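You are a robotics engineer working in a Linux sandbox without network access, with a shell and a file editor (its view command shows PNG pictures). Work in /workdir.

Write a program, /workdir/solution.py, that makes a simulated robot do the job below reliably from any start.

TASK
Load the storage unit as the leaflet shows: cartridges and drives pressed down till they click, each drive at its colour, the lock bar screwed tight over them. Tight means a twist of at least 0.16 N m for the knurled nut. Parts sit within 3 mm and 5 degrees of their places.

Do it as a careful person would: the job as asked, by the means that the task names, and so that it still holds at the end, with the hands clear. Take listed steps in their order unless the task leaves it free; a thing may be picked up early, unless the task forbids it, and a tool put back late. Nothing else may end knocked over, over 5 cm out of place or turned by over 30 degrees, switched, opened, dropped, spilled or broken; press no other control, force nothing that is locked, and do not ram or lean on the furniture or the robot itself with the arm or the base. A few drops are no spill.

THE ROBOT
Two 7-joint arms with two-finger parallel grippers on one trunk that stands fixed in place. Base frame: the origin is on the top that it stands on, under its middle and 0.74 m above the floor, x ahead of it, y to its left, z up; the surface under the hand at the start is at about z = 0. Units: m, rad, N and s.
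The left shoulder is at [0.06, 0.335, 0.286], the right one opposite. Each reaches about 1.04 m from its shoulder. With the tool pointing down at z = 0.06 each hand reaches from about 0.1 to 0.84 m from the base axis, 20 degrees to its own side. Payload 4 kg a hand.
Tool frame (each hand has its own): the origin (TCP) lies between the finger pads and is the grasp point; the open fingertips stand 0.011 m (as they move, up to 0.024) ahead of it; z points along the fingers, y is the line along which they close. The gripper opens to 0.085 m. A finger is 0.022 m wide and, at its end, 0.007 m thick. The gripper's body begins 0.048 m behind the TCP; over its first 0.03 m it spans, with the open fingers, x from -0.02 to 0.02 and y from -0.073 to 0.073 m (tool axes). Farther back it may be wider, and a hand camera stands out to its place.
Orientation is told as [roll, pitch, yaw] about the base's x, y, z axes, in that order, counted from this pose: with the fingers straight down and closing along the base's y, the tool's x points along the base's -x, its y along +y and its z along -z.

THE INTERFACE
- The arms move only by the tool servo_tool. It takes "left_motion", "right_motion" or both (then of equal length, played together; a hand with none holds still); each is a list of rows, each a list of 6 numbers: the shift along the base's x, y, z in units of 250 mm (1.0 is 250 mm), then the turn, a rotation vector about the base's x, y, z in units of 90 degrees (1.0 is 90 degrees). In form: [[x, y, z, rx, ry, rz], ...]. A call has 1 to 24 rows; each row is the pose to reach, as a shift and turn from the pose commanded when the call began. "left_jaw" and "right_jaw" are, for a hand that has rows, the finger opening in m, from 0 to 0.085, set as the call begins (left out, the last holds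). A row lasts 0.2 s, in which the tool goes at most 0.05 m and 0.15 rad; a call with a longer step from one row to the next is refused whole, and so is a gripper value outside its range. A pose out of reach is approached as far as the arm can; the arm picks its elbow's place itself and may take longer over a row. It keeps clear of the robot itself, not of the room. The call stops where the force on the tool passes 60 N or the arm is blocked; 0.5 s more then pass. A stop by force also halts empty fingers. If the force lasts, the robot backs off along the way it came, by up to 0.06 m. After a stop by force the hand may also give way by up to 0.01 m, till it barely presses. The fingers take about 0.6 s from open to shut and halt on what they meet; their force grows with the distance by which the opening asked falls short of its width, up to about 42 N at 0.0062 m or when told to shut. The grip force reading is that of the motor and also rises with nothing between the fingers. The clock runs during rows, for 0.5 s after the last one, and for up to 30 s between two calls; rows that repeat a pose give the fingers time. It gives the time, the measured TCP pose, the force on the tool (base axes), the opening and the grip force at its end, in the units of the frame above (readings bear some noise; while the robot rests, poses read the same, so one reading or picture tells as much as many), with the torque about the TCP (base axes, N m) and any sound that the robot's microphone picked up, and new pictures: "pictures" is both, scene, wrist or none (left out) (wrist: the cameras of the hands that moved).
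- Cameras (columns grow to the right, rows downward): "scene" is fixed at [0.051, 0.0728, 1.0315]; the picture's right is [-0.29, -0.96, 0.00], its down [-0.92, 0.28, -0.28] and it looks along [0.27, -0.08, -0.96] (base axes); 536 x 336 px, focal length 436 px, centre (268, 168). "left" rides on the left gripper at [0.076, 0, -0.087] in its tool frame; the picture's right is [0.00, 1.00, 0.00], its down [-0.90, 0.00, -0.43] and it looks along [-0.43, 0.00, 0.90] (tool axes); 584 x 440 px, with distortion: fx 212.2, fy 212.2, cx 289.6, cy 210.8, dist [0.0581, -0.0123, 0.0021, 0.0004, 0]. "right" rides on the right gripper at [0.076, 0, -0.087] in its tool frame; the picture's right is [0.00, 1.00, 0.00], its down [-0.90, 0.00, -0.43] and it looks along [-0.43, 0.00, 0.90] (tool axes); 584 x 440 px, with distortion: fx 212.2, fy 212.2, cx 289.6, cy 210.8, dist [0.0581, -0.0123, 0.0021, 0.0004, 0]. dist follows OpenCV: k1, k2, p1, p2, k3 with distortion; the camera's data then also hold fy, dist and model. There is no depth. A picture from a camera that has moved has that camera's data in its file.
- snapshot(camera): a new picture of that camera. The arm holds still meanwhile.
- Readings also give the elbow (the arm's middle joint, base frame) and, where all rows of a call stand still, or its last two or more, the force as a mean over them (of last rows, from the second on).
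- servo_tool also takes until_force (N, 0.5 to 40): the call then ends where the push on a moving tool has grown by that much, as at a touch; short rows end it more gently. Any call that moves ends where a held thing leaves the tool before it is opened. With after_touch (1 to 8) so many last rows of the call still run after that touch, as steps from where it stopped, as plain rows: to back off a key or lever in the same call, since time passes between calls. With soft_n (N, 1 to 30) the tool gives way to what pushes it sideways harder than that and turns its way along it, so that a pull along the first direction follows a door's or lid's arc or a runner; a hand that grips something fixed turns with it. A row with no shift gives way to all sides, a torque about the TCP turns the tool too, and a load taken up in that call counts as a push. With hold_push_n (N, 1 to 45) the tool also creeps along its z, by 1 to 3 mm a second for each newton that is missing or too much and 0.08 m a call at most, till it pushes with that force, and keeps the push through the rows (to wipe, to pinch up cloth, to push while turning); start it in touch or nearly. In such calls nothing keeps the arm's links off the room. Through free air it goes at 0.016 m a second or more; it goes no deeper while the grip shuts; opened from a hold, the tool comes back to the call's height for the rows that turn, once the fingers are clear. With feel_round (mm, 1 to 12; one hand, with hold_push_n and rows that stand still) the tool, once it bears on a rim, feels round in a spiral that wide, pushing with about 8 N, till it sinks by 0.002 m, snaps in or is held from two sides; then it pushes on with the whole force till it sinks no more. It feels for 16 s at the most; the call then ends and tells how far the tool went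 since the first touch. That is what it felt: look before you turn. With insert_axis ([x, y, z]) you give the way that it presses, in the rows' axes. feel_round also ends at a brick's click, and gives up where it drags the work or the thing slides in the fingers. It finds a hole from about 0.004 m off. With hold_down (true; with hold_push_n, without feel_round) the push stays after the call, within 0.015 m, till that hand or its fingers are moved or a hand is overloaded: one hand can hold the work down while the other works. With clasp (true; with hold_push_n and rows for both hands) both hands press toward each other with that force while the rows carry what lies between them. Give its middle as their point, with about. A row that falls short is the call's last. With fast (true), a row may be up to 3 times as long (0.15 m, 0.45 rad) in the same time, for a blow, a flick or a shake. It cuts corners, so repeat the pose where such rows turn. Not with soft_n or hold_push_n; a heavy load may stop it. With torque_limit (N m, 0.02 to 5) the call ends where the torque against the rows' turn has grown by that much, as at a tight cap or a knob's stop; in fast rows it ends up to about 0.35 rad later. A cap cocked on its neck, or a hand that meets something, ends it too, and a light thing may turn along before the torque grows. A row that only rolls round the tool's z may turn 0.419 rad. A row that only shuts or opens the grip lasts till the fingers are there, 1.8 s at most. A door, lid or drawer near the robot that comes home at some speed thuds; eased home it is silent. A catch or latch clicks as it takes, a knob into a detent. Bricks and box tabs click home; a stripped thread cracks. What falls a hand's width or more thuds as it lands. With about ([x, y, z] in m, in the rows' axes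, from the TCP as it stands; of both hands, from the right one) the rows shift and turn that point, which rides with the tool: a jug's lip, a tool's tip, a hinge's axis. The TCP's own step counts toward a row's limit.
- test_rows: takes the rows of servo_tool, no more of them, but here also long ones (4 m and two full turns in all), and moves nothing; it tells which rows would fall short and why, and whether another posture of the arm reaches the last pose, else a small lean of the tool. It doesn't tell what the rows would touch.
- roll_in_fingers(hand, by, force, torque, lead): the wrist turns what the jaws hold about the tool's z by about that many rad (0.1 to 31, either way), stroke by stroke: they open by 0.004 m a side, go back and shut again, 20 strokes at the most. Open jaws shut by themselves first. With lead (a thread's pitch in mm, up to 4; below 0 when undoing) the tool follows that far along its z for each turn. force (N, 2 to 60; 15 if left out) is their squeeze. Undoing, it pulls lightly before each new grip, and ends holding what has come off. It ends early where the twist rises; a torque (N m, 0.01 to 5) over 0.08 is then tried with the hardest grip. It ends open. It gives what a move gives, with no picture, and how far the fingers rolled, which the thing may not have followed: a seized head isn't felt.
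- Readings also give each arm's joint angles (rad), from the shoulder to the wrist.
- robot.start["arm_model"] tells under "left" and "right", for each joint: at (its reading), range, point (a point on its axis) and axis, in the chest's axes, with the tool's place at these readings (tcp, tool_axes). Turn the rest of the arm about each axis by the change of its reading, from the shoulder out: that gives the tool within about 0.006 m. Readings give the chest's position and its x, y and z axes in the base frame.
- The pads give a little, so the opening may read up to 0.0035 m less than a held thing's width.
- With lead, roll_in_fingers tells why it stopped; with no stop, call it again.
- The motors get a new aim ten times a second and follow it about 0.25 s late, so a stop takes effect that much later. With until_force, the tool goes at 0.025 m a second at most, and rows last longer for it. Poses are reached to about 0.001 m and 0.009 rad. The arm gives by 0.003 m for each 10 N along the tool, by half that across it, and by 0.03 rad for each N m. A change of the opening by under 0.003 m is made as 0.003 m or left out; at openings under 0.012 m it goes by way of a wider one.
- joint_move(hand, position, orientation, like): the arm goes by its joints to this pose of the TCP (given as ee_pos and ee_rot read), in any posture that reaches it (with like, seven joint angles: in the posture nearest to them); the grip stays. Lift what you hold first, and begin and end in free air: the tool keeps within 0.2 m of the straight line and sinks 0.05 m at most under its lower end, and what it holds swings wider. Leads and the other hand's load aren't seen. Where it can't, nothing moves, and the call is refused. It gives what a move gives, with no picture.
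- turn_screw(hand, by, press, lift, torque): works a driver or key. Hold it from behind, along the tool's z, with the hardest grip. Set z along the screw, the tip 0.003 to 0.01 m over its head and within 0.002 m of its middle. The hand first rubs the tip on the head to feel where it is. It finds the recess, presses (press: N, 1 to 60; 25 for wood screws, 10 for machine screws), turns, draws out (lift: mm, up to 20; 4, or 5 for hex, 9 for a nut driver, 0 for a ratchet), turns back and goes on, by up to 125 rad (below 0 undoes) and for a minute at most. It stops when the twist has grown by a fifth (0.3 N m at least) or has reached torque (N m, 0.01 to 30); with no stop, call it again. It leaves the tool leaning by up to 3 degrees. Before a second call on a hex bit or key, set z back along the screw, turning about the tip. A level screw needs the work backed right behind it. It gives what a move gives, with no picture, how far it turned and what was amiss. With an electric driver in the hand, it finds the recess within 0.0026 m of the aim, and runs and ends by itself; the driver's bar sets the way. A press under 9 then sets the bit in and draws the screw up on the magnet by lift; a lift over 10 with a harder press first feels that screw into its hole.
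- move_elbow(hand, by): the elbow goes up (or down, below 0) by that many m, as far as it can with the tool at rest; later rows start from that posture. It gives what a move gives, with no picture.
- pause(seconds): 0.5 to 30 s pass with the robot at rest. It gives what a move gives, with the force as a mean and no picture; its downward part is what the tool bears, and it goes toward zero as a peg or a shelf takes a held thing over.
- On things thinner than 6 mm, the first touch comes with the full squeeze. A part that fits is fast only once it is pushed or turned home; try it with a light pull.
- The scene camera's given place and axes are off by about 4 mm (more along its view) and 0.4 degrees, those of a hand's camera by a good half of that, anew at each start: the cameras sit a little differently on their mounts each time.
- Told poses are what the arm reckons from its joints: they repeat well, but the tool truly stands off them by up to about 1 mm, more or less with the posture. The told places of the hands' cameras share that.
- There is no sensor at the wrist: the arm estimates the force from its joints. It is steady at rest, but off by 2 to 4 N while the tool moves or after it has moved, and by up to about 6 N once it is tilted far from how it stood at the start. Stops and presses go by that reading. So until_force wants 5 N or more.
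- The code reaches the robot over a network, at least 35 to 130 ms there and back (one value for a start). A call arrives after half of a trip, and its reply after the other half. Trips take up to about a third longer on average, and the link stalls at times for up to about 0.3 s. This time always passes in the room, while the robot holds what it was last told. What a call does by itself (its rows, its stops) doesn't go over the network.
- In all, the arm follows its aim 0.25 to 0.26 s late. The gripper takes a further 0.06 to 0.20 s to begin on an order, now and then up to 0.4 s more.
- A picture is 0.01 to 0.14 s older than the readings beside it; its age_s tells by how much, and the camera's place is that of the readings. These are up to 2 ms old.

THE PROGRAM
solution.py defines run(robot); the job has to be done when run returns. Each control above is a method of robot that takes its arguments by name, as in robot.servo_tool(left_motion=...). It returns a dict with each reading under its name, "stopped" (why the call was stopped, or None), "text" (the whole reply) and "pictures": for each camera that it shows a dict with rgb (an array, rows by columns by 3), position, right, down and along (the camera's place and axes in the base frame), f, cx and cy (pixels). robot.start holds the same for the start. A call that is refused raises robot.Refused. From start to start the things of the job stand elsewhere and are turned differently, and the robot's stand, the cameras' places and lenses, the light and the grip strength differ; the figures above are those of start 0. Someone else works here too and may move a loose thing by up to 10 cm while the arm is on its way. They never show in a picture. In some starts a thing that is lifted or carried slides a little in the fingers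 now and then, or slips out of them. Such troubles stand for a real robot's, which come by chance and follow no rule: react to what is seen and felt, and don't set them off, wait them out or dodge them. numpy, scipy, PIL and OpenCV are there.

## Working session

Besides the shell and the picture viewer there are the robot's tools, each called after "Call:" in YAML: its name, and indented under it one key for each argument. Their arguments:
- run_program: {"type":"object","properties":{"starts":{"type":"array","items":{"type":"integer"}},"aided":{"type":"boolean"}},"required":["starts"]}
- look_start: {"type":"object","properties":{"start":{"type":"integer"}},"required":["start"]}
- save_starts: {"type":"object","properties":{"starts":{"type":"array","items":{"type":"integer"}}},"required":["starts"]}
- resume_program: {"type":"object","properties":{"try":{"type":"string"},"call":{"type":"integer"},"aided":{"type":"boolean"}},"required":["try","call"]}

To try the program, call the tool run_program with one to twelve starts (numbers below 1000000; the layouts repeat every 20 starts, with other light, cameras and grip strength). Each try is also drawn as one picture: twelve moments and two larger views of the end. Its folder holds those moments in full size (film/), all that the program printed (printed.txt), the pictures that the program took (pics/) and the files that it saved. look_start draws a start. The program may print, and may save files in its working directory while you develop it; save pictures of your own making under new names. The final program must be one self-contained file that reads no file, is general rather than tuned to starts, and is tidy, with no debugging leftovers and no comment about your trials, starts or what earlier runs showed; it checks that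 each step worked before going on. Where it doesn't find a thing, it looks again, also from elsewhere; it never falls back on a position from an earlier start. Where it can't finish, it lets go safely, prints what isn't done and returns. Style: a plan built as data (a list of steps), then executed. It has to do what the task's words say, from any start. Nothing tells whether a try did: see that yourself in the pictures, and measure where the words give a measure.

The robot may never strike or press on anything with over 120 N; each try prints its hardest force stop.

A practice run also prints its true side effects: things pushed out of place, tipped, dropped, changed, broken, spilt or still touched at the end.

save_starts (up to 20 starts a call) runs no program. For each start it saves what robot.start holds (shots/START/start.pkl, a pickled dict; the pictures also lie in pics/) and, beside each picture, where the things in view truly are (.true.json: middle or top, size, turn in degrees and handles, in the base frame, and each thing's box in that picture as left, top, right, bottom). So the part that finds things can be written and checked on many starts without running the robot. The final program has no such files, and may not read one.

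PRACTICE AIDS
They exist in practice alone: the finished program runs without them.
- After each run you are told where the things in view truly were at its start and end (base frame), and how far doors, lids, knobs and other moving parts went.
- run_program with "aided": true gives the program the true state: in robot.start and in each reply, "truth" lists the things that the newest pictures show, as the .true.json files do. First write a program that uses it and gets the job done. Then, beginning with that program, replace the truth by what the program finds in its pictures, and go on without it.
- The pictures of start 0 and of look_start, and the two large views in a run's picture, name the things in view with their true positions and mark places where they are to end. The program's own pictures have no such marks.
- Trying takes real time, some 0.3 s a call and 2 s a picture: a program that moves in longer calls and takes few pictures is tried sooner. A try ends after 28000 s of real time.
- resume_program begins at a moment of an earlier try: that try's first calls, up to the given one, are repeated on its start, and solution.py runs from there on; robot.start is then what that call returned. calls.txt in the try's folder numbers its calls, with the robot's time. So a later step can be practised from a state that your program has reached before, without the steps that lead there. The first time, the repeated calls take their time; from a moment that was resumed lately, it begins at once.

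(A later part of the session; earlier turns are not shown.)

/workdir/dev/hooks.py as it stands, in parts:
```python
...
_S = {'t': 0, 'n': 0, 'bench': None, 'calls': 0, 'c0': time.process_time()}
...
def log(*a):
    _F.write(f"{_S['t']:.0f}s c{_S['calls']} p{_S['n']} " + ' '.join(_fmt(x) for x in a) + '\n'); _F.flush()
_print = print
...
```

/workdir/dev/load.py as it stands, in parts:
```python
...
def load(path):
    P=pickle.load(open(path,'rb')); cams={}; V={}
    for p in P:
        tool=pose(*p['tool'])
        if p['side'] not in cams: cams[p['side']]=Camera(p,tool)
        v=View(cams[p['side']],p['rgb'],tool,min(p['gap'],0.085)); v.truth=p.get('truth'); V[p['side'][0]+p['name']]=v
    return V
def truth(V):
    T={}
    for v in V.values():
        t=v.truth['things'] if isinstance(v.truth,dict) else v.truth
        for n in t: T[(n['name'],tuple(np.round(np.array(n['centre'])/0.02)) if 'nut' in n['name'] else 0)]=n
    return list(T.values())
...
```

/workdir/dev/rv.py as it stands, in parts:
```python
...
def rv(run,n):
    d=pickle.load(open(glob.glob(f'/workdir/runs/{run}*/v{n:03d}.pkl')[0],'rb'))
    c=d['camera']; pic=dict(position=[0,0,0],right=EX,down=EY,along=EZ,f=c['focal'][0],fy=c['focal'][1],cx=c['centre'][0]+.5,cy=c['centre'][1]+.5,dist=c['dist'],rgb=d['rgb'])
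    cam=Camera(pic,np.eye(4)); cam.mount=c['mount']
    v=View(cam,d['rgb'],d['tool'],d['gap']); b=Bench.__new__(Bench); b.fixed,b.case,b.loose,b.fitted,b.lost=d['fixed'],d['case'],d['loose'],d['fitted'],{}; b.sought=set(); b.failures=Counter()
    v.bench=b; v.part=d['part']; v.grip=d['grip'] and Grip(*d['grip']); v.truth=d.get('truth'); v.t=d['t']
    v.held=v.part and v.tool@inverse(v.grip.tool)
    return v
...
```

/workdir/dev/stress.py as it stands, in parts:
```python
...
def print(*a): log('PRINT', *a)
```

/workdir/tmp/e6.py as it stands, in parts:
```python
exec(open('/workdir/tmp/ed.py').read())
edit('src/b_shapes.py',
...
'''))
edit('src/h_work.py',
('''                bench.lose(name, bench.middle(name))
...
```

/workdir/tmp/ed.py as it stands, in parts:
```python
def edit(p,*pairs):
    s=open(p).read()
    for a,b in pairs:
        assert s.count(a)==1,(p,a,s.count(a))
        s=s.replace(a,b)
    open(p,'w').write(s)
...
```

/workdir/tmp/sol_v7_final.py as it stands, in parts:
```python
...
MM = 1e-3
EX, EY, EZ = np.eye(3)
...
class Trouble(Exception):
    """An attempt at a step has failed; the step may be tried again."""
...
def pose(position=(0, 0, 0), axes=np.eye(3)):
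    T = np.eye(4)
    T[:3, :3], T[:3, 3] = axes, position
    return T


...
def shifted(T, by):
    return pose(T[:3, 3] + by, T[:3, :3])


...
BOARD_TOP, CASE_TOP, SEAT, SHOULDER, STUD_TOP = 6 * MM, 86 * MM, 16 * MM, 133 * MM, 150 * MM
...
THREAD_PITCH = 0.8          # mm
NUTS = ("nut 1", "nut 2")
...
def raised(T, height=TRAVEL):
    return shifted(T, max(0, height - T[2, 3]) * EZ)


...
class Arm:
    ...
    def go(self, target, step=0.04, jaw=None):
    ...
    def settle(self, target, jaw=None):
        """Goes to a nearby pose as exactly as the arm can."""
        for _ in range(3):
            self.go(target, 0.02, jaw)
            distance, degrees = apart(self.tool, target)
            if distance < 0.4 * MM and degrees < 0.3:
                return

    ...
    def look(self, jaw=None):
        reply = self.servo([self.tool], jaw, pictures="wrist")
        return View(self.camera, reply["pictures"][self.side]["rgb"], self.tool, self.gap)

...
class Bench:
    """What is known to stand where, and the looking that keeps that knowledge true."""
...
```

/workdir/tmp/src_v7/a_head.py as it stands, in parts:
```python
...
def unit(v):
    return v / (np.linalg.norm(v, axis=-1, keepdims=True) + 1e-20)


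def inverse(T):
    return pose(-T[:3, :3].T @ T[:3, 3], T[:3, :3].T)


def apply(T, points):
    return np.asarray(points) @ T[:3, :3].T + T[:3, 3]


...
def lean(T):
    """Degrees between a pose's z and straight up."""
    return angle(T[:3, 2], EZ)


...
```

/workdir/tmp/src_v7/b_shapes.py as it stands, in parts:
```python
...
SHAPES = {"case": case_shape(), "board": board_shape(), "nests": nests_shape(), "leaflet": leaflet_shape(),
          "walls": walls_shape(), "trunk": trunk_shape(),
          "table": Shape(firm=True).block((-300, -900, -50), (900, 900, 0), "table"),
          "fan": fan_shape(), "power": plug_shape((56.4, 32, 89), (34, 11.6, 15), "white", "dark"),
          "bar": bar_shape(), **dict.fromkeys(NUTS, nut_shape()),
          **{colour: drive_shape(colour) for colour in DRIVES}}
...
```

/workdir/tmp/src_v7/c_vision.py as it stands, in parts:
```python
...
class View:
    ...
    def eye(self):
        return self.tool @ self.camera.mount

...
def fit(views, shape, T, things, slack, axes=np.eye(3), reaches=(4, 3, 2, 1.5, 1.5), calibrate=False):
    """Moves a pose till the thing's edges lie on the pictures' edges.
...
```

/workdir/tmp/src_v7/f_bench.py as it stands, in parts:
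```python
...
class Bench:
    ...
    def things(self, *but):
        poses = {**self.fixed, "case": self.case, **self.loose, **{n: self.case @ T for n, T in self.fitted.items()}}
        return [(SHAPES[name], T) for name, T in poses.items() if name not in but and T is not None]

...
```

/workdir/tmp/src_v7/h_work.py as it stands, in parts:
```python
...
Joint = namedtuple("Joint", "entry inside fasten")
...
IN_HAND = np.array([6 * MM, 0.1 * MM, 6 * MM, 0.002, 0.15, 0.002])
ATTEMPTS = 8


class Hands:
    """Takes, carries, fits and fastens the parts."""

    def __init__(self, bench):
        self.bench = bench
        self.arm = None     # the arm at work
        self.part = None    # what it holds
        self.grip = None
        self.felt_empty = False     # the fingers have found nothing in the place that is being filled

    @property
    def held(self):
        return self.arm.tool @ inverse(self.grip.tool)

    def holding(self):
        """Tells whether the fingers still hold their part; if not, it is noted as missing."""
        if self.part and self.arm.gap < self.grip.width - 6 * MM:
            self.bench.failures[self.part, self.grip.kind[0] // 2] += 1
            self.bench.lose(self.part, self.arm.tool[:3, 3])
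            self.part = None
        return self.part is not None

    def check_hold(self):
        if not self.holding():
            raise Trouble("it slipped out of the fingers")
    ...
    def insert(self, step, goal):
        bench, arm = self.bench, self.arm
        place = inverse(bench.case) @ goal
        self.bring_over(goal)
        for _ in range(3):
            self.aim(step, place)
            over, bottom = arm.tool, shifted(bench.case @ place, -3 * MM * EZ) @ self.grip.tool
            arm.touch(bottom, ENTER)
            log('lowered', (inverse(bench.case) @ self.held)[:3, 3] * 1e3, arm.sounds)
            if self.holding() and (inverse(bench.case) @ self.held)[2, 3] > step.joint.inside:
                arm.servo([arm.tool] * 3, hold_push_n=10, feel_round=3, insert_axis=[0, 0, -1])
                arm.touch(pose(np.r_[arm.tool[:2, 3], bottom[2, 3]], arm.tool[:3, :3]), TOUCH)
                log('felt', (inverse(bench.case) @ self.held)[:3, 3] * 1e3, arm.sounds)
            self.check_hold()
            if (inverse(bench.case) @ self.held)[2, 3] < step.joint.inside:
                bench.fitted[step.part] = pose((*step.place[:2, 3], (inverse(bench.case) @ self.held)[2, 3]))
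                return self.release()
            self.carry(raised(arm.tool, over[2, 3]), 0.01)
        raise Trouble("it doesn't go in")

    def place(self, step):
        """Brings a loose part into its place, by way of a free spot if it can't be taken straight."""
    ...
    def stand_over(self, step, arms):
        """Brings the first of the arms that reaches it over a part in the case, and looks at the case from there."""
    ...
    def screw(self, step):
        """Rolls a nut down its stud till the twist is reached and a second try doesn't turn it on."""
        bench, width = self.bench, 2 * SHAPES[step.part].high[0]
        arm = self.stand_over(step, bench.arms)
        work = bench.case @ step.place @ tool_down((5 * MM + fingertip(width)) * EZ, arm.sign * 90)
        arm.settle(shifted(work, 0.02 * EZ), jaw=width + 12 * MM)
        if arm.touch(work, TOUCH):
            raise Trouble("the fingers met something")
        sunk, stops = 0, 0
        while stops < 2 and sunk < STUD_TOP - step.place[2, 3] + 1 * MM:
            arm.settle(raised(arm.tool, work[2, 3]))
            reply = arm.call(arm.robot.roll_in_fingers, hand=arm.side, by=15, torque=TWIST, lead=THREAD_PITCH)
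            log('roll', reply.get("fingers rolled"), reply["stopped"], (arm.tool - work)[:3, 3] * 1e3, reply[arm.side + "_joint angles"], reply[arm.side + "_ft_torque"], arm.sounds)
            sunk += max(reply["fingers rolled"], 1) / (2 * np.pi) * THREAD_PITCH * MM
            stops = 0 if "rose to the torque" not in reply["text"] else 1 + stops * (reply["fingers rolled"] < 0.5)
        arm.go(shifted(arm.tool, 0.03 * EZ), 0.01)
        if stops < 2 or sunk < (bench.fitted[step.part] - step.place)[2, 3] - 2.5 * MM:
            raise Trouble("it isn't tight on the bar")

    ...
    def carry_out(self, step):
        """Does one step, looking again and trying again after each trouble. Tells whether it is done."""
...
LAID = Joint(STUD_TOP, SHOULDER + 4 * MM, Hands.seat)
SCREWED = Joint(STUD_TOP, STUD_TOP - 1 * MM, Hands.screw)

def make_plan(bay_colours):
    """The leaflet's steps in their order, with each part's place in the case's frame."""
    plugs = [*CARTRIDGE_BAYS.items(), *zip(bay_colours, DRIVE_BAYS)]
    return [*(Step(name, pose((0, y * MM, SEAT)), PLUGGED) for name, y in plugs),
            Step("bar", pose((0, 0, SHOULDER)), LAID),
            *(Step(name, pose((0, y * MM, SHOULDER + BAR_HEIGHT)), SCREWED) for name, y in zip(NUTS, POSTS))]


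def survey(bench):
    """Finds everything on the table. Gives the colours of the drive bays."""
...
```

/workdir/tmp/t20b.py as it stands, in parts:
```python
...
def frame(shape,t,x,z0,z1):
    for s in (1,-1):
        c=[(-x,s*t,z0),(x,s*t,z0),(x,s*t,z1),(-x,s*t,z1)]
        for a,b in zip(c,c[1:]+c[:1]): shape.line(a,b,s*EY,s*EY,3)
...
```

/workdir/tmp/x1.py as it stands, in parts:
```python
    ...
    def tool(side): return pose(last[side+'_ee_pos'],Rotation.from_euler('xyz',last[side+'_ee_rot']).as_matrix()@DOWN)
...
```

```bash
cd /workdir; cp tmp/sol_v7_final.py solution.py; md5sum solution.py; for s in 215 190 164; do echo "== $s"; grep -E "TRIAL|STOP|HEARD" runs/030_start$s/log.txt | cut -d' ' -f1,4- | cut -c1-330; done; grep -h TEXT runs/030_start190/log.txt | cut -d' ' -f5- | cut -c1-420 | head -4
```

```text
a705b1a92bd4b54baf69f5270108b6ba  solution.py
== 215
274s STOP stopped in row 3 (right hand): it sank and bears again, or is held from two sides; the commanded pose is now the measured one [0.355 -0.072 0.178] [0.169 -0.306 0.691] [-1.4 0.600 1.9]
274s TRIAL 0 [-0.000 0.000] z 146.4 146.2 moved [0.200 0.300] true [-0.060 -0.111 10.9] 0 [-0.060 -0.111 10.9] 0 7.1 {'stopped': 'stopped in row 3 (right hand): it sank and bears again, or is held from two sides; the commanded pose is now the measured one', 'the right tool went since the first touch': [0.0002, 0.0002, -0.0001], 
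303s STOP stopped in row 3 (right hand): it sank and bears again, or is held from two sides; the commanded pose is now the measured one [0.352 -0.070 0.178] [0.169 -0.305 0.692] [2.5 -4.0 -0.100]
303s TRIAL 2 [-1.8 0.842] z 147.3 147.2 moved [-2.2 0.600] true [0.493 0.792 11.0] 0 [-1.5 1.8 12.0] 0 15.3 {'stopped': 'stopped in row 3 (right hand): it sank and bears again, or is held from two sides; the commanded pose is now the measured one', 'the right tool went since the first touch': [-0.0021, 0.0007, 0.0], 'stopped in 
== 190
261s STOP stopped in row 3 (left hand): it sank and bears again, or is held from two sides; the commanded pose is now the measured one [0.357 0.032 0.173] [0.181 0.213 0.672] [-2.1 0.100 0.500]
262s TRIAL 0 [-0.000 -0.000] z 148.8 148.6 moved [2.0 1.4] true [-0.809 -0.025 10.7] 0 [0.191 2.0 11.7] 0 16.8 {'stopped': 'stopped in row 3 (left hand): it sank and bears again, or is held from two sides; the commanded pose is now the measured one', 'the left tool went since the first touch': [0.0017, 0.0013, -0.0003], 'stopped
288s STOP stopped in row 3 (left hand): it sank and bears again, or is held from two sides; the commanded pose is now the measured one [0.357 0.034 0.173] [0.185 0.213 0.670] [0.500 0.600 3.2]
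289s TRIAL 2 [-0.973 1.7] z 151.7 149.3 moved [0.800 -2.6] true [-1.8 2.7 13.6] 0 [-0.782 0.710 10.6] 0 11.3 {'stopped': 'stopped in row 3 (left hand): it sank and bears again, or is held from two sides; the commanded pose is now the measured one', 'the left tool went since the first touch': [0.0007, -0.0026, -0.0023], 'stopped 
317s STOP stopped in row 3 (left hand): it sank and bears again, or is held from two sides; the commanded pose is now the measured one [0.356 0.035 0.173] [0.185 0.211 0.670] [1.4 0.200 1.7]
318s TRIAL 3 [-1.6 2.5] z 151.2 148.4 moved [0.800 -3.9] true [-1.2 4.0 13.5] 1 [-1.2 -0.002 10.5] 0 13.2 {'stopped': 'stopped in row 3 (left hand): it sank and bears again, or is held from two sides; the commanded pose is now the measured one', 'the left tool went since the first touch': [0.0007, -0.004, -0.0024], 'stopped in r
343s STOP stopped in row 3 (left hand): it sank and bears again, or is held from two sides; the commanded pose is now the measured one [0.347 0.050 0.168] [0.183 0.212 0.670] [1.2 0.800 3.0]
344s TRIAL 4 [-2.1 3.4] z 152.0 144.9 moved [-4.7 10.0] true [-3.3 5.9 13.5] 3 [-7.3 14.9 6.5] 1 10.4 {'stopped': 'stopped in row 3 (left hand): it sank and bears again, or is held from two sides; the commanded pose is now the measured one', 'the left tool went since the first touch': [-0.0044, 0.0091, -0.0071], 'stopped in row 
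374s STOP stopped in row 3 (left hand): it sank and bears again, or is held from two sides; the commanded pose is now the measured one [0.354 0.035 0.173] [0.191 0.205 0.666] [0.300 0.800 1.5]
375s TRIAL 5 [4.8 1.5] z 151.3 148.8 moved [-4.8 -3.4] true [4.6 2.7 13.5] 1 [-0.351 -0.260 10.5] 0 13.8 {'stopped': 'stopped in row 3 (left hand): it sank and bears again, or is held from two sides; the commanded pose is now the measured one', 'the left tool went since the first touch': [-0.0047, -0.0032, -0.0024], 'stopped in 
402s STOP stopped in row 3 (left hand): it sank and bears again, or is held from two sides; the commanded pose is now the measured one [0.366 0.030 0.173] [0.205 0.194 0.656] [0.400 -0.200 2.0]
402s TRIAL 6.5 [6.2 -1.9] z 151.0 149.1 moved [7.9 -5.9] true [5.2 -0.045 13.5] 2 [12.2 -6.0 11.5] 2 14.5 {'stopped': 'stopped in row 3 (left hand): it sank and bears again, or is held from two sides; the commanded pose is now the measured one', 'the left tool went since the first touch': [0.0077, -0.0055, -0.0018], 'stopped in 
436s TRIAL 0 [-0.000 -0.000] z 149.4 148.6 moved [0.600 0.500] true [-1.1 0.613 10.6] 0 [-0.073 0.613 10.6] 0 17.2 {'stopped': None, 'the left tool went since the first touch': [0.0008, 0.0005, -0.0003]}
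466s TRIAL 3 [-2.1 -2.1] z 148.5 148.4 moved [1.5 -0.100] true [-1.6 -0.057 10.7] 0 [-0.574 -0.057 11.7] 0 17.2 {'stopped': None, 'the left tool went since the first touch': [0.0014, 0.0001, -0.0003]}
498s TRIAL 4 [-3.4 2.2] z 151.7 145.8 moved [1.3 15.3] true [-4.3 5.2 13.7] 2 [-3.3 20.2 7.7] 2 17.2 {'stopped': None, 'the left tool went since the first touch': [0.0011, 0.0152, -0.0058]}
532s STOP stopped in row 3 (left hand): it sank and bears again, or is held from two sides; the commanded pose is now the measured one [0.353 0.037 0.168] [0.208 0.199 0.657] [-0.400 0.400 -1.1]
533s TRIAL 5 [4.4 -2.4] z 151.6 149.3 moved [-4.6 0.200] true [3.5 -0.202 13.6] 2 [-0.462 -0.202 10.6] 0 16.5 {'stopped': 'stopped in row 3 (left hand): it sank and bears again, or is held from two sides; the commanded pose is now the measured one', 'the left tool went since the first touch': [-0.0043, 0.0009, -0.0022], 'stopped
== 164
282s STOP stopped in row 3 (left hand): it sank and bears again, or is held from two sides; the commanded pose is now the measured one [0.357 0.028 0.180] [0.184 0.208 0.669] [0.100 1.9 1.3]
283s TRIAL 0 [0.000 0.000] z 147.0 146.6 moved [-0.500 0.600] true [-0.199 -0.991 10.6] 0 [-0.199 0.009 10.6] 0 7.1 {'stopped': 'stopped in row 3 (left hand): it sank and bears again, or is held from two sides; the commanded pose is now the measured one', 'the left tool went since the first touch': [-0.0003, 0.0006, -0.0002], 's
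309s STOP stopped in row 3 (left hand): it sank and bears again, or is held from two sides; the commanded pose is now the measured one [0.355 0.027 0.180] [0.186 0.199 0.665] [2.6 0.600 -0.700]
309s TRIAL 2 [-1.2 -1.6] z 149.9 147.5 moved [0.500 2.6] true [-1.4 -3.5 13.4] 3 [-0.428 -0.510 11.4] 0 12.7 {'stopped': 'stopped in row 3 (left hand): it sank and bears again, or is held from two sides; the commanded pose is now the measured one', 'the left tool went since the first touch': [0.0005, 0.0029, -0.0023], 'stopped i
335s STOP stopped in row 3 (left hand): it sank and bears again, or is held from two sides; the commanded pose is now the measured one [0.353 0.028 0.180] [0.188 0.195 0.663] [1.8 -0.200 0.800]
336s TRIAL 3 [-0.939 2.8] z 149.5 146.9 moved [0.400 -2.5] true [-1.3 1.8 13.2] 1 [-1.3 -0.226 10.2] 0 12.0 {'stopped': 'stopped in row 3 (left hand): it sank and bears again, or is held from two sides; the commanded pose is now the measured one', 'the left tool went since the first touch': [0.0003, -0.0021, -0.0026], 'stopped i
366s TRIAL 4 [-3.9 1.0] z 150.4 147.4 moved [3.0 -0.800] true [-3.6 0.368 13.5] 2 [-0.603 -0.632 10.5] 0 17.1 {'stopped': None, 'the left tool went since the first touch': [0.0028, 0.0, -0.0029]}
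389s STOP stopped in row 3 (left hand): it sank and bears again, or is held from two sides; the commanded pose is now the measured one [0.350 0.028 0.179] [0.200 0.177 0.652] [2.3 0.100 -0.100]
390s TRIAL 5 [-4.9 -1.0] z 150.4 147.9 moved [4.4 0.800] true [-4.9 -1.2 13.4] 2 [-0.870 -0.231 10.4] 0 9.9 {'stopped': 'stopped in row 3 (left hand): it sank and bears again, or is held from two sides; the commanded pose is now the measured one', 'the left tool went since the first touch': [0.0042, 0.0008, -0.0025], 'stopped in
415s STOP stopped in row 3 (left hand): it sank and bears again, or is held from two sides; the commanded pose is now the measured one [0.363 0.024 0.173] [0.214 0.159 0.638] [0.800 0.600 2.7]
416s TRIAL 6.5 [5.7 -3.0] z 151.2 144.2 moved [11.5 -1.1] true [3.8 -2.0 13.7] 5 [14.8 -3.0 6.7] 5 13.5 {'stopped': 'stopped in row 3 (left hand): it sank and bears again, or is held from two sides; the commanded pose is now the measured one', 'the left tool went since the first touch': [0.0112, -0.001, -0.0068], 'stopped in row
450s TRIAL 0 [-0.000 -0.000] z 148.0 147.9 moved [3.3 1.1] true [-1.1 -0.221 10.9] 0 [1.9 0.779 11.9] 1 17.2 {'stopped': None, 'the left tool went since the first touch': [0.0033, 0.0011, -0.0001]}
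475s STOP stopped in row 3 (left hand): it sank and bears again, or is held from two sides; the commanded pose is now the measured one [0.353 0.031 0.177] [0.209 0.181 0.650] [-1.9 1.9 1.1]
476s TRIAL 3 [2.6 1.5] z 151.1 148.3 moved [-1.9 -1.9] true [1.7 1.4 13.8] 1 [-0.297 -0.594 10.8] 0 11.4 {'stopped': 'stopped in row 3 (left hand): it sank and bears again, or is held from two sides; the commanded pose is now the measured one', 'the left tool went since the first touch': [-0.0018, -0.0017, -0.0027], 'stopped in 
507s TRIAL 4 [3.6 1.7] z 151.1 148.4 moved [-4.1 -2.3] true [2.6 2.1 13.7] 1 [-1.4 0.125 10.7] 0 17.2 {'stopped': None, 'the left tool went since the first touch': [-0.0039, -0.0023, -0.0027]}
531s STOP stopped in row 3 (left hand): it sank and bears again, or is held from two sides; the commanded pose is now the measured one [0.348 0.031 0.176] [0.210 0.173 0.646] [4.1 0.100 -1.5]
532s TRIAL 5 [-3.9 -3.1] z 151.3 149.0 moved [1.7 2.0] true [-3.8 -2.1 13.5] 1 [-2.8 -0.079 11.5] 1 13.4 {'stopped': 'stopped in row 3 (left hand): it sank and bears again, or is held from two sides; the commanded pose is now the measured one', 'the left tool went since the first touch': [0.0014, 0.002, -0.002], 'stopped in row 
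the left tool went since the first touch: [0.0017, 0.0013, -0.0003] | stopped in row 3 (left hand): it sank and bears again, or is held from two sides; the commanded pose is now the measured one
the left tool went since the first touch: [0.0007, -0.0026, -0.0023] | stopped in row 3 (left hand): it sank and bears again, or is held from two sides; the commanded pose is now the measured one
the left tool went since the first touch: [0.0007, -0.004, -0.0024] | stopped in row 3 (left hand): it sank and bears again, or is held from two sides; the commanded pose is now the measured one
the left tool went since the first touch: [-0.0044, 0.0091, -0.0071] | stopped in row 3 (left hand): it sank and bears again, or is held from two sides; the commanded pose is now the measured one
```

```bash
cd /workdir; export OMP_NUM_THREADS=1 OPENBLAS_NUM_THREADS=1
cat > tmp/q6.py <<'E'
exec(open('/workdir/dev/rv.py').read())
S=pickle.load(open('/workdir/tmp/nutseq.pkl','rb')); sh=SHAPES['nut 1']
def true_nut(truth,p):
    t=truth['things'] if isinstance(truth,dict) else truth
    return min([x for x in t if 'nut' in x['name']],key=lambda x:np.linalg.norm(np.array(x['centre'])-p))
def variant(kind,v,T,things):
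    axes=v.tool[:3,:3]
    if kind=='now': return fit([v],sh,T,things,IN_HAND,axes)
    if kind=='z': return fit([v],sh,T,things,IN_HAND*(1,1,.01,1,1,1),axes)
    ray=unit(apply(T,sh.middle)-v.eye[:3,3]); ax=np.c_[np.cross(axes[:,1],ray),axes[:,1],ray]
    return fit([v],sh,T,things,IN_HAND*(1,1,{'ray':.01,'ray3':.05}[kind],1,1,1),ax)
R={k:[] for k in ('plan','now','z','ray','ray3')}
for s in S:
    V=[rv(s['run'],n) for n in s['views']]
    g0=V[0].grip.tool; v=V[-1]
    for k in R:
        g=g0
        for u in V:
            if k=='plan': sup=0; break
            T,sup=variant(k,u,u.tool@inverse(g),u.bench.things())
            if sup>0.4: g=inverse(T)@u.tool
        T=v.tool@inverse(g); mid=apply(T,sh.middle); x=true_nut(v.truth,mid)
        # the case as this hand's camera sees it shares the tool's own offset
        t=v.truth['things'] if isinstance(v.truth,dict) else v.truth
        c=[y for y in t if 'bar' in y['name']]
        off=(v.bench.case[:3,3]-c[0]['centre'])*(1,1,0) if c else np.zeros(3)
        R[k].append((*(v.tool[:3,:3].T@(mid-x['centre']-off)*1e3),(mid-x['centre'])[2]*1e3,abs(lean(T)-x['tilt']),sup))
for k,r in R.items():
    r=np.array(r); print(k.ljust(5),'mean',r.mean(0).round(2),'std',r.std(0).round(2),'max',np.abs(r-r.mean(0)*(0,0,1,1,0,0)).max(0).round(1))
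E
python3 tmp/q6.py; cat runs/0{13,20}_*/log.txt | grep " roll " | awk '{print int($5), $6,$7,$8,$9,$10,$11,$12}' | sed 's/\[.*//' | sort | uniq -c | sort -rn | head -20
```

```text
plan  mean [-0.21  0.07  0.56 -0.56  0.54  0.  ] std [1.   0.67 0.66 0.68 0.82 0.  ] max [2.4 1.9 2.4 2.7 6.2 0. ]
now   mean [ 0.06  0.05 -0.34  0.34  0.81  0.8 ] std [0.86 0.65 0.68 0.73 0.89 0.06] max [2.4 1.9 2.1 2.5 6.3 0.9]
z     mean [-0.63  0.05  0.55 -0.55  0.87  0.78] std [0.86 0.65 0.65 0.69 0.8  0.07] max [2.8 1.9 2.4 2.7 5.6 0.9]
ray   mean [-0.49  0.05  0.36 -0.36  0.9   0.78] std [0.86 0.65 0.6  0.63 0.8  0.06] max [2.4 1.9 2.1 2.4 5.5 0.9]
ray3  mean [-0.46  0.05  0.33 -0.33  0.88  0.78] std [0.86 0.65 0.59 0.62 0.79 0.06] max [2.3 1.9 2.1 2.4 5.4 0.9]
     37 15 None 
     35 15 15.0 None 
     24 0 the twist at the wrist rose to
     18 8 the twist at the wrist rose to
     11 14 None 
      5 15 0.035 the twist at the wrist rose
      4 7 the twist at the wrist rose to
      4 15 8.3 the twist at the wrist rose
      4 15 14.7 None 
      3 8 0.035 the twist at the wrist rose
      3 15 9.0 the twist at the wrist rose
      3 15 8.1 the twist at the wrist rose
      3 15 14.8 None 
      3 15 14.5 None 
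      2 9 the twist at the wrist rose to
      2 15 8.7 the twist at the wrist rose
      2 15 14.3 None 
      2 15 0.017 the twist at the wrist rose
      2 12 0.017 the twist at the wrist rose
      2 11 0.035 the twist at the wrist rose
```

```bash
cd /workdir; python3 - <<'E'
exec(open('/workdir/tmp/ed.py').read())
edit('src/h_work.py',
('''ATTEMPTS = 8
''','''SLID_OFF = 7.5 * MM                         # a part that goes farther aside while feeling has missed its place
ATTEMPTS = 8
'''),
('''    def holding(self):
''','''    @property
    def height(self):
        """Of the held part's foot, in the case's frame."""
        return (inverse(self.bench.case) @ self.held)[2, 3]

    def holding(self):
'''),
('''            log('lowered', (inverse(bench.case) @ self.held)[:3, 3] * 1e3, arm.sounds)
            if self.holding() and (inverse(bench.case) @ self.held)[2, 3] > step.joint.inside:
''','''            log('lowered', (inverse(bench.case) @ self.held)[:3, 3] * 1e3, arm.sounds)
            met = arm.tool
            # A nut drops so little onto its stud that its height can't tell: it is always felt on.
            if self.holding() and (self.height > step.joint.inside or step.part in NUTS):
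'''),
('''                log('felt', (inverse(bench.case) @ self.held)[:3, 3] * 1e3, arm.sounds)
''','''                log('felt', (inverse(bench.case) @ self.held)[:3, 3] * 1e3, (arm.tool - met)[:3, 3] * 1e3, arm.sounds)
'''),
('''            if (inverse(bench.case) @ self.held)[2, 3] < step.joint.inside:
                bench.fitted[step.part] = pose((*step.place[:2, 3], (inverse(bench.case) @ self.held)[2, 3]))
''','''            if self.height < step.joint.inside and np.linalg.norm((arm.tool - met)[:2, 3]) < SLID_OFF:
                bench.fitted[step.part] = raised(step.place, self.height)
'''),
('''            sunk += max(reply["fingers rolled"], 1) / (2 * np.pi) * THREAD_PITCH * MM
            stops = 0 if "rose to the torque" not in reply["text"] else 1 + stops * (reply["fingers rolled"] < 0.5)
        arm.go(shifted(arm.tool, 0.03 * EZ), 0.01)
        if stops < 2 or sunk < (bench.fitted[step.part] - step.place)[2, 3] - 2.5 * MM:
''','''            rolled, tight = reply["fingers rolled"], "rose to the torque" in reply["text"]
            if rolled < 1 and not tight:
                raise Trouble("the fingers don't find it on its stud")
            sunk += rolled / (2 * np.pi) * THREAD_PITCH * MM
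            stops = 1 + stops * (rolled < 0.5) if tight else 0
        arm.go(shifted(arm.tool, 0.03 * EZ), 0.01)
        if stops < 2 or sunk < min((bench.fitted[step.part] - step.place)[2, 3] - 2.5 * MM, 3 * MM):
'''),
('''SCREWED = Joint(STUD_TOP, STUD_TOP - 1 * MM, Hands.screw)''','''SCREWED = Joint(STUD_TOP, STUD_TOP + 0.5 * MM, Hands.screw)'''))
E
cat > dev/nuts.py <<'E'
# dev only: bar and nuts, with aim errors put in on purpose; the nuts are not screwed
def _nut(p):
    t = _S['truth']; t = t['things'] if isinstance(t, dict) else t
    x = min((x for x in t if 'nut' in x['name']), key=lambda x: np.linalg.norm(np.array(x['centre']) - p))
    return np.array(x['centre']), x['tilt']
_aim = Hands.aim
def aim(self, step, place):
    _aim(self, step, place)
    if step.part in NUTS:
        if step.part == 'nut 1':
            a, r = _RNG.uniform(0, 6.28), _RNG.uniform(2.5, 4.5) * MM
            d = np.array([r * np.cos(a), r * np.sin(a), -1.3 * r * _RNG.random()])
            self.grip = self.grip._replace(tool=inverse(shifted(self.held, d)) @ self.arm.tool)
            self.arm.settle(raised(self.bench.case @ place, step.joint.entry + 8 * MM) @ self.grip.tool)
        self.arm.look(); c, t = _nut(self.held[:3, 3])
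        log('AIMED', step.part, (c - apply(self.bench.case, place[:3, 3]))[:2] * 1e3, 'z error', (self.held[2, 3] + 0.007 - c[2]) * 1e3, 'tilt', t)
Hands.aim = aim
def check(hands, step):
    hands.stand_over(step, hands.bench.arms); stud = apply(hands.bench.case, step.place[:3, 3]); c, t = _nut(stud)
    ok = np.linalg.norm((c - stud)[:2]) < 0.003 and 0.153 < c[2] < 0.1565 and t < 10
    log('SEATED', step.part, ok, (c - stud) * 1e3, t); _print(step.part, 'on' if ok else 'OFF')
SCREWED = SCREWED._replace(fasten=check)
def run(robot):
    global _RNG
    warnings.filterwarnings("ignore", "Gimbal lock")
    _RNG = np.random.default_rng(int(robot.start['pictures']['scene']['rgb'].astype(int).sum()))
    hands = Hands(Bench(robot))
    for step in make_plan(survey(hands.bench))[6:]: hands.carry_out(step)
E
./build.sh dev/hooks.py dev/nuts.py; sed -n '/    def insert/,/it doesn.t go in/p' src/h_work.py
```

```text
    def insert(self, step, goal):
        bench, arm = self.bench, self.arm
        place = inverse(bench.case) @ goal
        self.bring_over(goal)
        for _ in range(3):
            self.aim(step, place)
            over, bottom = arm.tool, shifted(bench.case @ place, -3 * MM * EZ) @ self.grip.tool
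            arm.touch(bottom, ENTER)
            log('lowered', (inverse(bench.case) @ self.held)[:3, 3] * 1e3, arm.sounds)
            met = arm.tool
            # A nut drops so little onto its stud that its height can't tell: it is always felt on.
            if self.holding() and (self.height > step.joint.inside or step.part in NUTS):
                arm.servo([arm.tool] * 3, hold_push_n=10, feel_round=3, insert_axis=[0, 0, -1])
                arm.touch(pose(np.r_[arm.tool[:2, 3], bottom[2, 3]], arm.tool[:3, :3]), TOUCH)
                log('felt', (inverse(bench.case) @ self.held)[:3, 3] * 1e3, (arm.tool - met)[:3, 3] * 1e3, arm.sounds)
            self.check_hold()
            if self.height < step.joint.inside and np.linalg.norm((arm.tool - met)[:2, 3]) < SLID_OFF:
                bench.fitted[step.part] = raised(step.place, self.height)
                return self.release()
            self.carry(raised(arm.tool, over[2, 3]), 0.01)
        raise Trouble("it doesn't go in")
```

Call:
run_program:
  starts: [215,235,255,275,212,232,190,164]
  aided: true

```text
start 215: the program ran to its end; ended at 352 s after 200 calls; force stops 0; side effects: none; picture: runs/031_start215/film.png
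truly, at the start (base frame, m): lock bar middle [0.28, -0.35, 0.02], turned -90.0 degrees; green drive caddy middle [0.355, 0.086, 0.064], turned -90.0 degrees; red drive caddy middle [0.355, 0.19, 0.064], turned -90.0 degrees; blue drive caddy middle [0.355, 0.034, 0.064], turned -90.0 degrees; yellow drive caddy middle [0.355, 0.138, 0.064], turned -90.0 degrees; fan cartridge middle [0.446, -0.334, 0.058], turned 142.0 degrees; power cartridge middle [0.399, -0.458, 0.022], turned 6.0 degrees; knurled nut middle [0.19, -0.048, 0.011], turned 91.0 degrees; knurled nut middle [0.238, -0.273, 0.013], turned 163.0 degrees; storage unit leaflet middle [0.63, -0.13, 0.133], turned -90.0 degrees; storage case middle [0.355, -0.13, 0.078], turned -90.0 degrees; beige job board middle [0.355, -0.13, 0.008], turned -90.0 degrees
truly, at the end (base frame, m): lock bar middle [0.356, -0.13, 0.138], turned -90.0 degrees; green drive caddy middle [0.355, 0.086, 0.064], turned -90.0 degrees; red drive caddy middle [0.355, 0.19, 0.064], turned -90.0 degrees; blue drive caddy middle [0.355, 0.034, 0.064], turned -90.0 degrees; yellow drive caddy middle [0.355, 0.138, 0.064], turned -90.0 degrees; fan cartridge middle [0.446, -0.334, 0.058], turned 142.0 degrees; power cartridge middle [0.399, -0.458, 0.022], turned 7.0 degrees; knurled nut middle [0.355, -0.19, 0.154], turned 20.0 degrees; knurled nut middle [0.355, -0.07, 0.154], turned 83.0 degrees; storage case middle [0.355, -0.13, 0.078], turned -90.0 degrees; beige job board middle [0.355, -0.13, 0.008], turned -90.0 degrees; storage unit leaflet middle [0.63, -0.13, 0.133], turned -90.0 degrees
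nut 1 on
nut 2 on

start 235: the program ran to its end; ended at 430 s after 211 calls; force stops 0; side effects: none; picture: runs/031_start235/film.png
truly, at the start (base frame, m): lock bar middle [0.28, -0.35, 0.02], turned -90.0 degrees; green drive caddy middle [0.355, 0.086, 0.064], turned -90.0 degrees; red drive caddy middle [0.355, 0.19, 0.064], turned -90.0 degrees; blue drive caddy middle [0.355, 0.034, 0.064], turned -90.0 degrees; yellow drive caddy middle [0.355, 0.138, 0.064], turned -90.0 degrees; fan cartridge middle [0.446, -0.334, 0.058], turned 142.0 degrees; power cartridge middle [0.399, -0.458, 0.022], turned 6.0 degrees; knurled nut middle [0.19, -0.048, 0.011], turned 91.0 degrees; knurled nut middle [0.238, -0.273, 0.013], turned 163.0 degrees; storage unit leaflet middle [0.63, -0.13, 0.133], turned -90.0 degrees; storage case middle [0.355, -0.13, 0.078], turned -90.0 degrees; beige job board middle [0.355, -0.13, 0.008], turned -90.0 degrees
truly, at the end (base frame, m): lock bar middle [0.356, -0.129, 0.138], turned -90.0 degrees; green drive caddy middle [0.355, 0.086, 0.064], turned -90.0 degrees; red drive caddy middle [0.355, 0.19, 0.064], turned -90.0 degrees; blue drive caddy middle [0.355, 0.034, 0.064], turned -90.0 degrees; yellow drive caddy middle [0.355, 0.138, 0.064], turned -90.0 degrees; fan cartridge middle [0.446, -0.334, 0.058], turned 142.0 degrees; power cartridge middle [0.398, -0.458, 0.022], turned 7.0 degrees; knurled nut middle [0.355, -0.19, 0.154], turned -11.0 degrees; knurled nut middle [0.361, -0.063, 0.153], turned 41.0 degrees; storage case middle [0.355, -0.13, 0.078], turned -90.0 degrees; beige job board middle [0.355, -0.13, 0.008], turned -90.0 degrees; storage unit leaflet middle [0.63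, -0.13, 0.133], turned -90.0 degrees
nut 1 OFF
nut 2 on

start 255: the program ran to its end; ended at 368 s after 195 calls; force stops 0; side effects: none; picture: runs/031_start255/film.png
truly, at the start (base frame, m): lock bar middle [0.28, -0.35, 0.02], turned -90.0 degrees; green drive caddy middle [0.355, 0.086, 0.064], turned -90.0 degrees; red drive caddy middle [0.355, 0.19, 0.064], turned -90.0 degrees; blue drive caddy middle [0.355, 0.034, 0.064], turned -90.0 degrees; yellow drive caddy middle [0.355, 0.138, 0.064], turned -90.0 degrees; fan cartridge middle [0.446, -0.334, 0.058], turned 142.0 degrees; power cartridge middle [0.398, -0.458, 0.022], turned 6.0 degrees; knurled nut middle [0.19, -0.048, 0.011], turned 91.0 degrees; knurled nut middle [0.238, -0.273, 0.013], turned 163.0 degrees; storage unit leaflet middle [0.63, -0.13, 0.133], turned -90.0 degrees; storage case middle [0.355, -0.13, 0.078], turned -90.0 degrees; beige job board middle [0.355, -0.13, 0.008], turned -90.0 degrees
truly, at the end (base frame, m): lock bar middle [0.355, -0.13, 0.138], turned -90.0 degrees; green drive caddy middle [0.355, 0.086, 0.064], turned -90.0 degrees; red drive caddy middle [0.355, 0.19, 0.064], turned -90.0 degrees; blue drive caddy middle [0.355, 0.034, 0.064], turned -90.0 degrees; yellow drive caddy middle [0.355, 0.138, 0.064], turned -90.0 degrees; fan cartridge middle [0.446, -0.334, 0.058], turned 142.0 degrees; power cartridge middle [0.398, -0.458, 0.022], turned 7.0 degrees; knurled nut middle [0.355, -0.19, 0.154], turned 12.0 degrees; knurled nut middle [0.356, -0.07, 0.154], turned -160.0 degrees; storage case middle [0.356, -0.13, 0.078], turned -90.0 degrees; beige job board middle [0.355, -0.13, 0.008], turned -90.0 degrees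; storage unit leaflet middle [0.63, -0.13, 0.133], turned -90.0 degrees
nut 1 on
nut 2 on

start 275: the program ran to its end; ended at 408 s after 222 calls; force stops 0; side effects: none; picture: runs/031_start275/film.png
truly, at the start (base frame, m): lock bar middle [0.28, -0.35, 0.02], turned -90.0 degrees; green drive caddy middle [0.355, 0.086, 0.064], turned -90.0 degrees; red drive caddy middle [0.355, 0.19, 0.064], turned -90.0 degrees; blue drive caddy middle [0.355, 0.034, 0.064], turned -90.0 degrees; yellow drive caddy middle [0.355, 0.138, 0.064], turned -90.0 degrees; fan cartridge middle [0.446, -0.334, 0.058], turned 142.0 degrees; power cartridge middle [0.399, -0.458, 0.022], turned 6.0 degrees; knurled nut middle [0.19, -0.048, 0.011], turned 91.0 degrees; knurled nut middle [0.238, -0.273, 0.013], turned 163.0 degrees; storage unit leaflet middle [0.63, -0.13, 0.133], turned -90.0 degrees; storage case middle [0.355, -0.13, 0.078], turned -90.0 degrees; beige job board middle [0.355, -0.13, 0.008], turned -90.0 degrees
truly, at the end (base frame, m): lock bar middle [0.358, -0.131, 0.138], turned -92.0 degrees; green drive caddy middle [0.355, 0.086, 0.064], turned -90.0 degrees; red drive caddy middle [0.355, 0.19, 0.064], turned -90.0 degrees; blue drive caddy middle [0.355, 0.034, 0.064], turned -90.0 degrees; yellow drive caddy middle [0.355, 0.138, 0.064], turned -90.0 degrees; fan cartridge middle [0.446, -0.334, 0.058], turned 142.0 degrees; power cartridge middle [0.399, -0.458, 0.022], turned 7.0 degrees; knurled nut middle [0.356, -0.191, 0.154], turned 21.0 degrees; knurled nut middle [0.36, -0.071, 0.154], turned 73.0 degrees; storage case middle [0.358, -0.131, 0.078], turned -92.0 degrees; beige job board middle [0.355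, -0.13, 0.008], turned -90.0 degrees; storage unit leaflet middle [0.63, -0.13, 0.133], turned -90.0 degrees
nut 1 on
nut 2 on

start 212: the program ran to its end; ended at 400 s after 228 calls; force stops 0; side effects: none; picture: runs/031_start212/film.png
truly, at the start (base frame, m): lock bar middle [0.23, -0.2, 0.02], turned -90.0 degrees; green drive caddy middle [0.305, 0.236, 0.064], turned -90.0 degrees; red drive caddy middle [0.305, 0.34, 0.064], turned -90.0 degrees; blue drive caddy middle [0.305, 0.184, 0.064], turned -90.0 degrees; yellow drive caddy middle [0.305, 0.288, 0.064], turned -90.0 degrees; fan cartridge middle [0.418, -0.15, 0.019], turned 92.0 degrees; power cartridge middle [0.331, -0.309, 0.022], turned 15.0 degrees; knurled nut middle [0.151, 0.096, 0.013], turned 138.0 degrees; knurled nut middle [0.14, 0.272, 0.011], turned -123.0 degrees; storage unit leaflet middle [0.58, 0.02, 0.133], turned -90.0 degrees; storage case middle [0.305, 0.02, 0.078], turned -90.0 degrees; beige job board middle [0.305, 0.02, 0.008], turned -90.0 degrees
truly, at the end (base frame, m): lock bar middle [0.305, 0.02, 0.138], turned -90.0 degrees; green drive caddy middle [0.305, 0.236, 0.064], turned -90.0 degrees; red drive caddy middle [0.305, 0.34, 0.064], turned -90.0 degrees; blue drive caddy middle [0.305, 0.184, 0.064], turned -90.0 degrees; yellow drive caddy middle [0.305, 0.288, 0.064], turned -90.0 degrees; fan cartridge middle [0.418, -0.15, 0.019], turned 87.0 degrees; power cartridge middle [0.331, -0.309, 0.022], turned 15.0 degrees; knurled nut middle [0.305, 0.08, 0.154], turned 138.0 degrees; knurled nut middle [0.305, -0.04, 0.154], turned -111.0 degrees; storage case middle [0.305, 0.02, 0.078], turned -90.0 degrees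; beige job board middle [0.305, 0.02, 0.008], turned -90.0 degrees; storage unit leaflet middle [0.58, 0.02, 0.133], turned -90.0 degrees
nut 1 on
nut 2 on

start 232: the program ran to its end; ended at 430 s after 237 calls; force stops 0; side effects: none; picture: runs/031_start232/film.png
truly, at the start (base frame, m): lock bar middle [0.23, -0.2, 0.02], turned -90.0 degrees; green drive caddy middle [0.305, 0.236, 0.064], turned -90.0 degrees; red drive caddy middle [0.305, 0.34, 0.064], turned -90.0 degrees; blue drive caddy middle [0.305, 0.184, 0.064], turned -90.0 degrees; yellow drive caddy middle [0.305, 0.288, 0.064], turned -90.0 degrees; fan cartridge middle [0.418, -0.15, 0.019], turned 92.0 degrees; power cartridge middle [0.331, -0.309, 0.022], turned 15.0 degrees; knurled nut middle [0.151, 0.096, 0.013], turned 138.0 degrees; knurled nut middle [0.14, 0.273, 0.011], turned -123.0 degrees; storage case middle [0.305, 0.02, 0.078], turned -90.0 degrees; storage unit leaflet middle [0.58, 0.02, 0.133], turned -90.0 degrees; beige job board middle [0.305, 0.02, 0.008], turned -90.0 degrees
truly, at the end (base frame, m): lock bar middle [0.305, 0.02, 0.138], turned -90.0 degrees; green drive caddy middle [0.305, 0.236, 0.064], turned -90.0 degrees; red drive caddy middle [0.305, 0.34, 0.064], turned -90.0 degrees; blue drive caddy middle [0.305, 0.184, 0.064], turned -90.0 degrees; yellow drive caddy middle [0.305, 0.288, 0.064], turned -90.0 degrees; fan cartridge middle [0.418, -0.15, 0.019], turned 87.0 degrees; power cartridge middle [0.331, -0.309, 0.022], turned 15.0 degrees; knurled nut middle [0.305, 0.08, 0.154], turned 115.0 degrees; knurled nut middle [0.305, -0.04, 0.154], turned -68.0 degrees; storage case middle [0.305, 0.02, 0.078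], turned -90.0 degrees; beige job board middle [0.305, 0.02, 0.008], turned -90.0 degrees; storage unit leaflet middle [0.58, 0.02, 0.133], turned -90.0 degrees
nut 1 on
nut 2 on

start 190: the program ran to its end; ended at 335 s after 193 calls; force stops 0; side effects: none; picture: runs/031_start190/film.png
truly, at the start (base frame, m): lock bar middle [0.28, -0.25, 0.02], turned -90.0 degrees; green drive caddy middle [0.355, 0.186, 0.064], turned -90.0 degrees; red drive caddy middle [0.355, 0.29, 0.064], turned -90.0 degrees; blue drive caddy middle [0.355, 0.134, 0.064], turned -90.0 degrees; yellow drive caddy middle [0.355, 0.238, 0.064], turned -90.0 degrees; fan cartridge middle [0.461, -0.177, 0.019], turned 94.0 degrees; power cartridge middle [0.39, -0.3, 0.058], turned -90.0 degrees; knurled nut middle [0.231, 0.0, 0.013], turned 133.0 degrees; knurled nut middle [0.212, -0.062, 0.013], turned 63.0 degrees; storage case middle [0.355, -0.03, 0.078], turned -90.0 degrees; storage unit leaflet middle [0.631, -0.058, 0.133], turned -90.0 degrees; beige job board middle [0.355, -0.03, 0.008], turned -90.0 degrees
truly, at the end (base frame, m): lock bar middle [0.355, -0.03, 0.138], turned -90.0 degrees; green drive caddy middle [0.355, 0.186, 0.064], turned -90.0 degrees; red drive caddy middle [0.355, 0.29, 0.064], turned -90.0 degrees; blue drive caddy middle [0.355, 0.134, 0.064], turned -90.0 degrees; yellow drive caddy middle [0.355, 0.238, 0.064], turned -90.0 degrees; fan cartridge middle [0.461, -0.177, 0.019], turned 87.0 degrees; power cartridge middle [0.39, -0.3, 0.058], turned -90.0 degrees; knurled nut middle [0.355, 0.03, 0.154], turned 149.0 degrees; knurled nut middle [0.355, -0.09, 0.154], turned 59.0 degrees; storage case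 middle [0.355, -0.03, 0.078], turned -90.0 degrees; beige job board middle [0.355, -0.03, 0.008], turned -90.0 degrees; storage unit leaflet middle [0.631, -0.058, 0.133], turned -90.0 degrees
nut 1 on
nut 2 on

start 164: the program ran to its end; ended at 358 s after 215 calls; force stops 0; side effects: none; picture: runs/031_start164/film.png
truly, at the start (base frame, m): lock bar middle [0.28, -0.25, 0.02], turned -90.0 degrees; green drive caddy middle [0.355, 0.186, 0.064], turned -90.0 degrees; red drive caddy middle [0.355, 0.29, 0.064], turned -90.0 degrees; blue drive caddy middle [0.355, 0.134, 0.064], turned -90.0 degrees; yellow drive caddy middle [0.355, 0.238, 0.064], turned -90.0 degrees; fan cartridge middle [0.452, -0.133, 0.019], turned 70.0 degrees; power cartridge middle [0.39, -0.3, 0.058], turned -90.0 degrees; knurled nut middle [0.115, -0.023, 0.007], turned -165.0 degrees; knurled nut middle [0.23, 0.242, 0.013], turned -23.0 degrees; storage case middle [0.355, -0.03, 0.078], turned -90.0 degrees; storage unit leaflet middle [0.631, -0.008, 0.133], turned -90.0 degrees; beige job board middle [0.355, -0.03, 0.008], turned -90.0 degrees
truly, at the end (base frame, m): lock bar middle [0.355, -0.029, 0.138], turned -90.0 degrees; green drive caddy middle [0.355, 0.186, 0.064], turned -90.0 degrees; red drive caddy middle [0.355, 0.29, 0.064], turned -90.0 degrees; blue drive caddy middle [0.355, 0.134, 0.064], turned -90.0 degrees; yellow drive caddy middle [0.355, 0.238, 0.064], turned -90.0 degrees; fan cartridge middle [0.452, -0.133, 0.019], turned 66.0 degrees; power cartridge middle [0.39, -0.3, 0.058], turned -90.0 degrees; knurled nut middle [0.355, 0.03, 0.154], turned 143.0 degrees; knurled nut middle [0.355, -0.09, 0.154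], turned 83.0 degrees; storage case middle [0.355, -0.03, 0.078], turned -90.0 degrees; beige job board middle [0.355, -0.03, 0.008], turned -90.0 degrees; storage unit leaflet middle [0.631, -0.008, 0.133], turned -90.0 degrees
nut 1 on
nut 2 on
```

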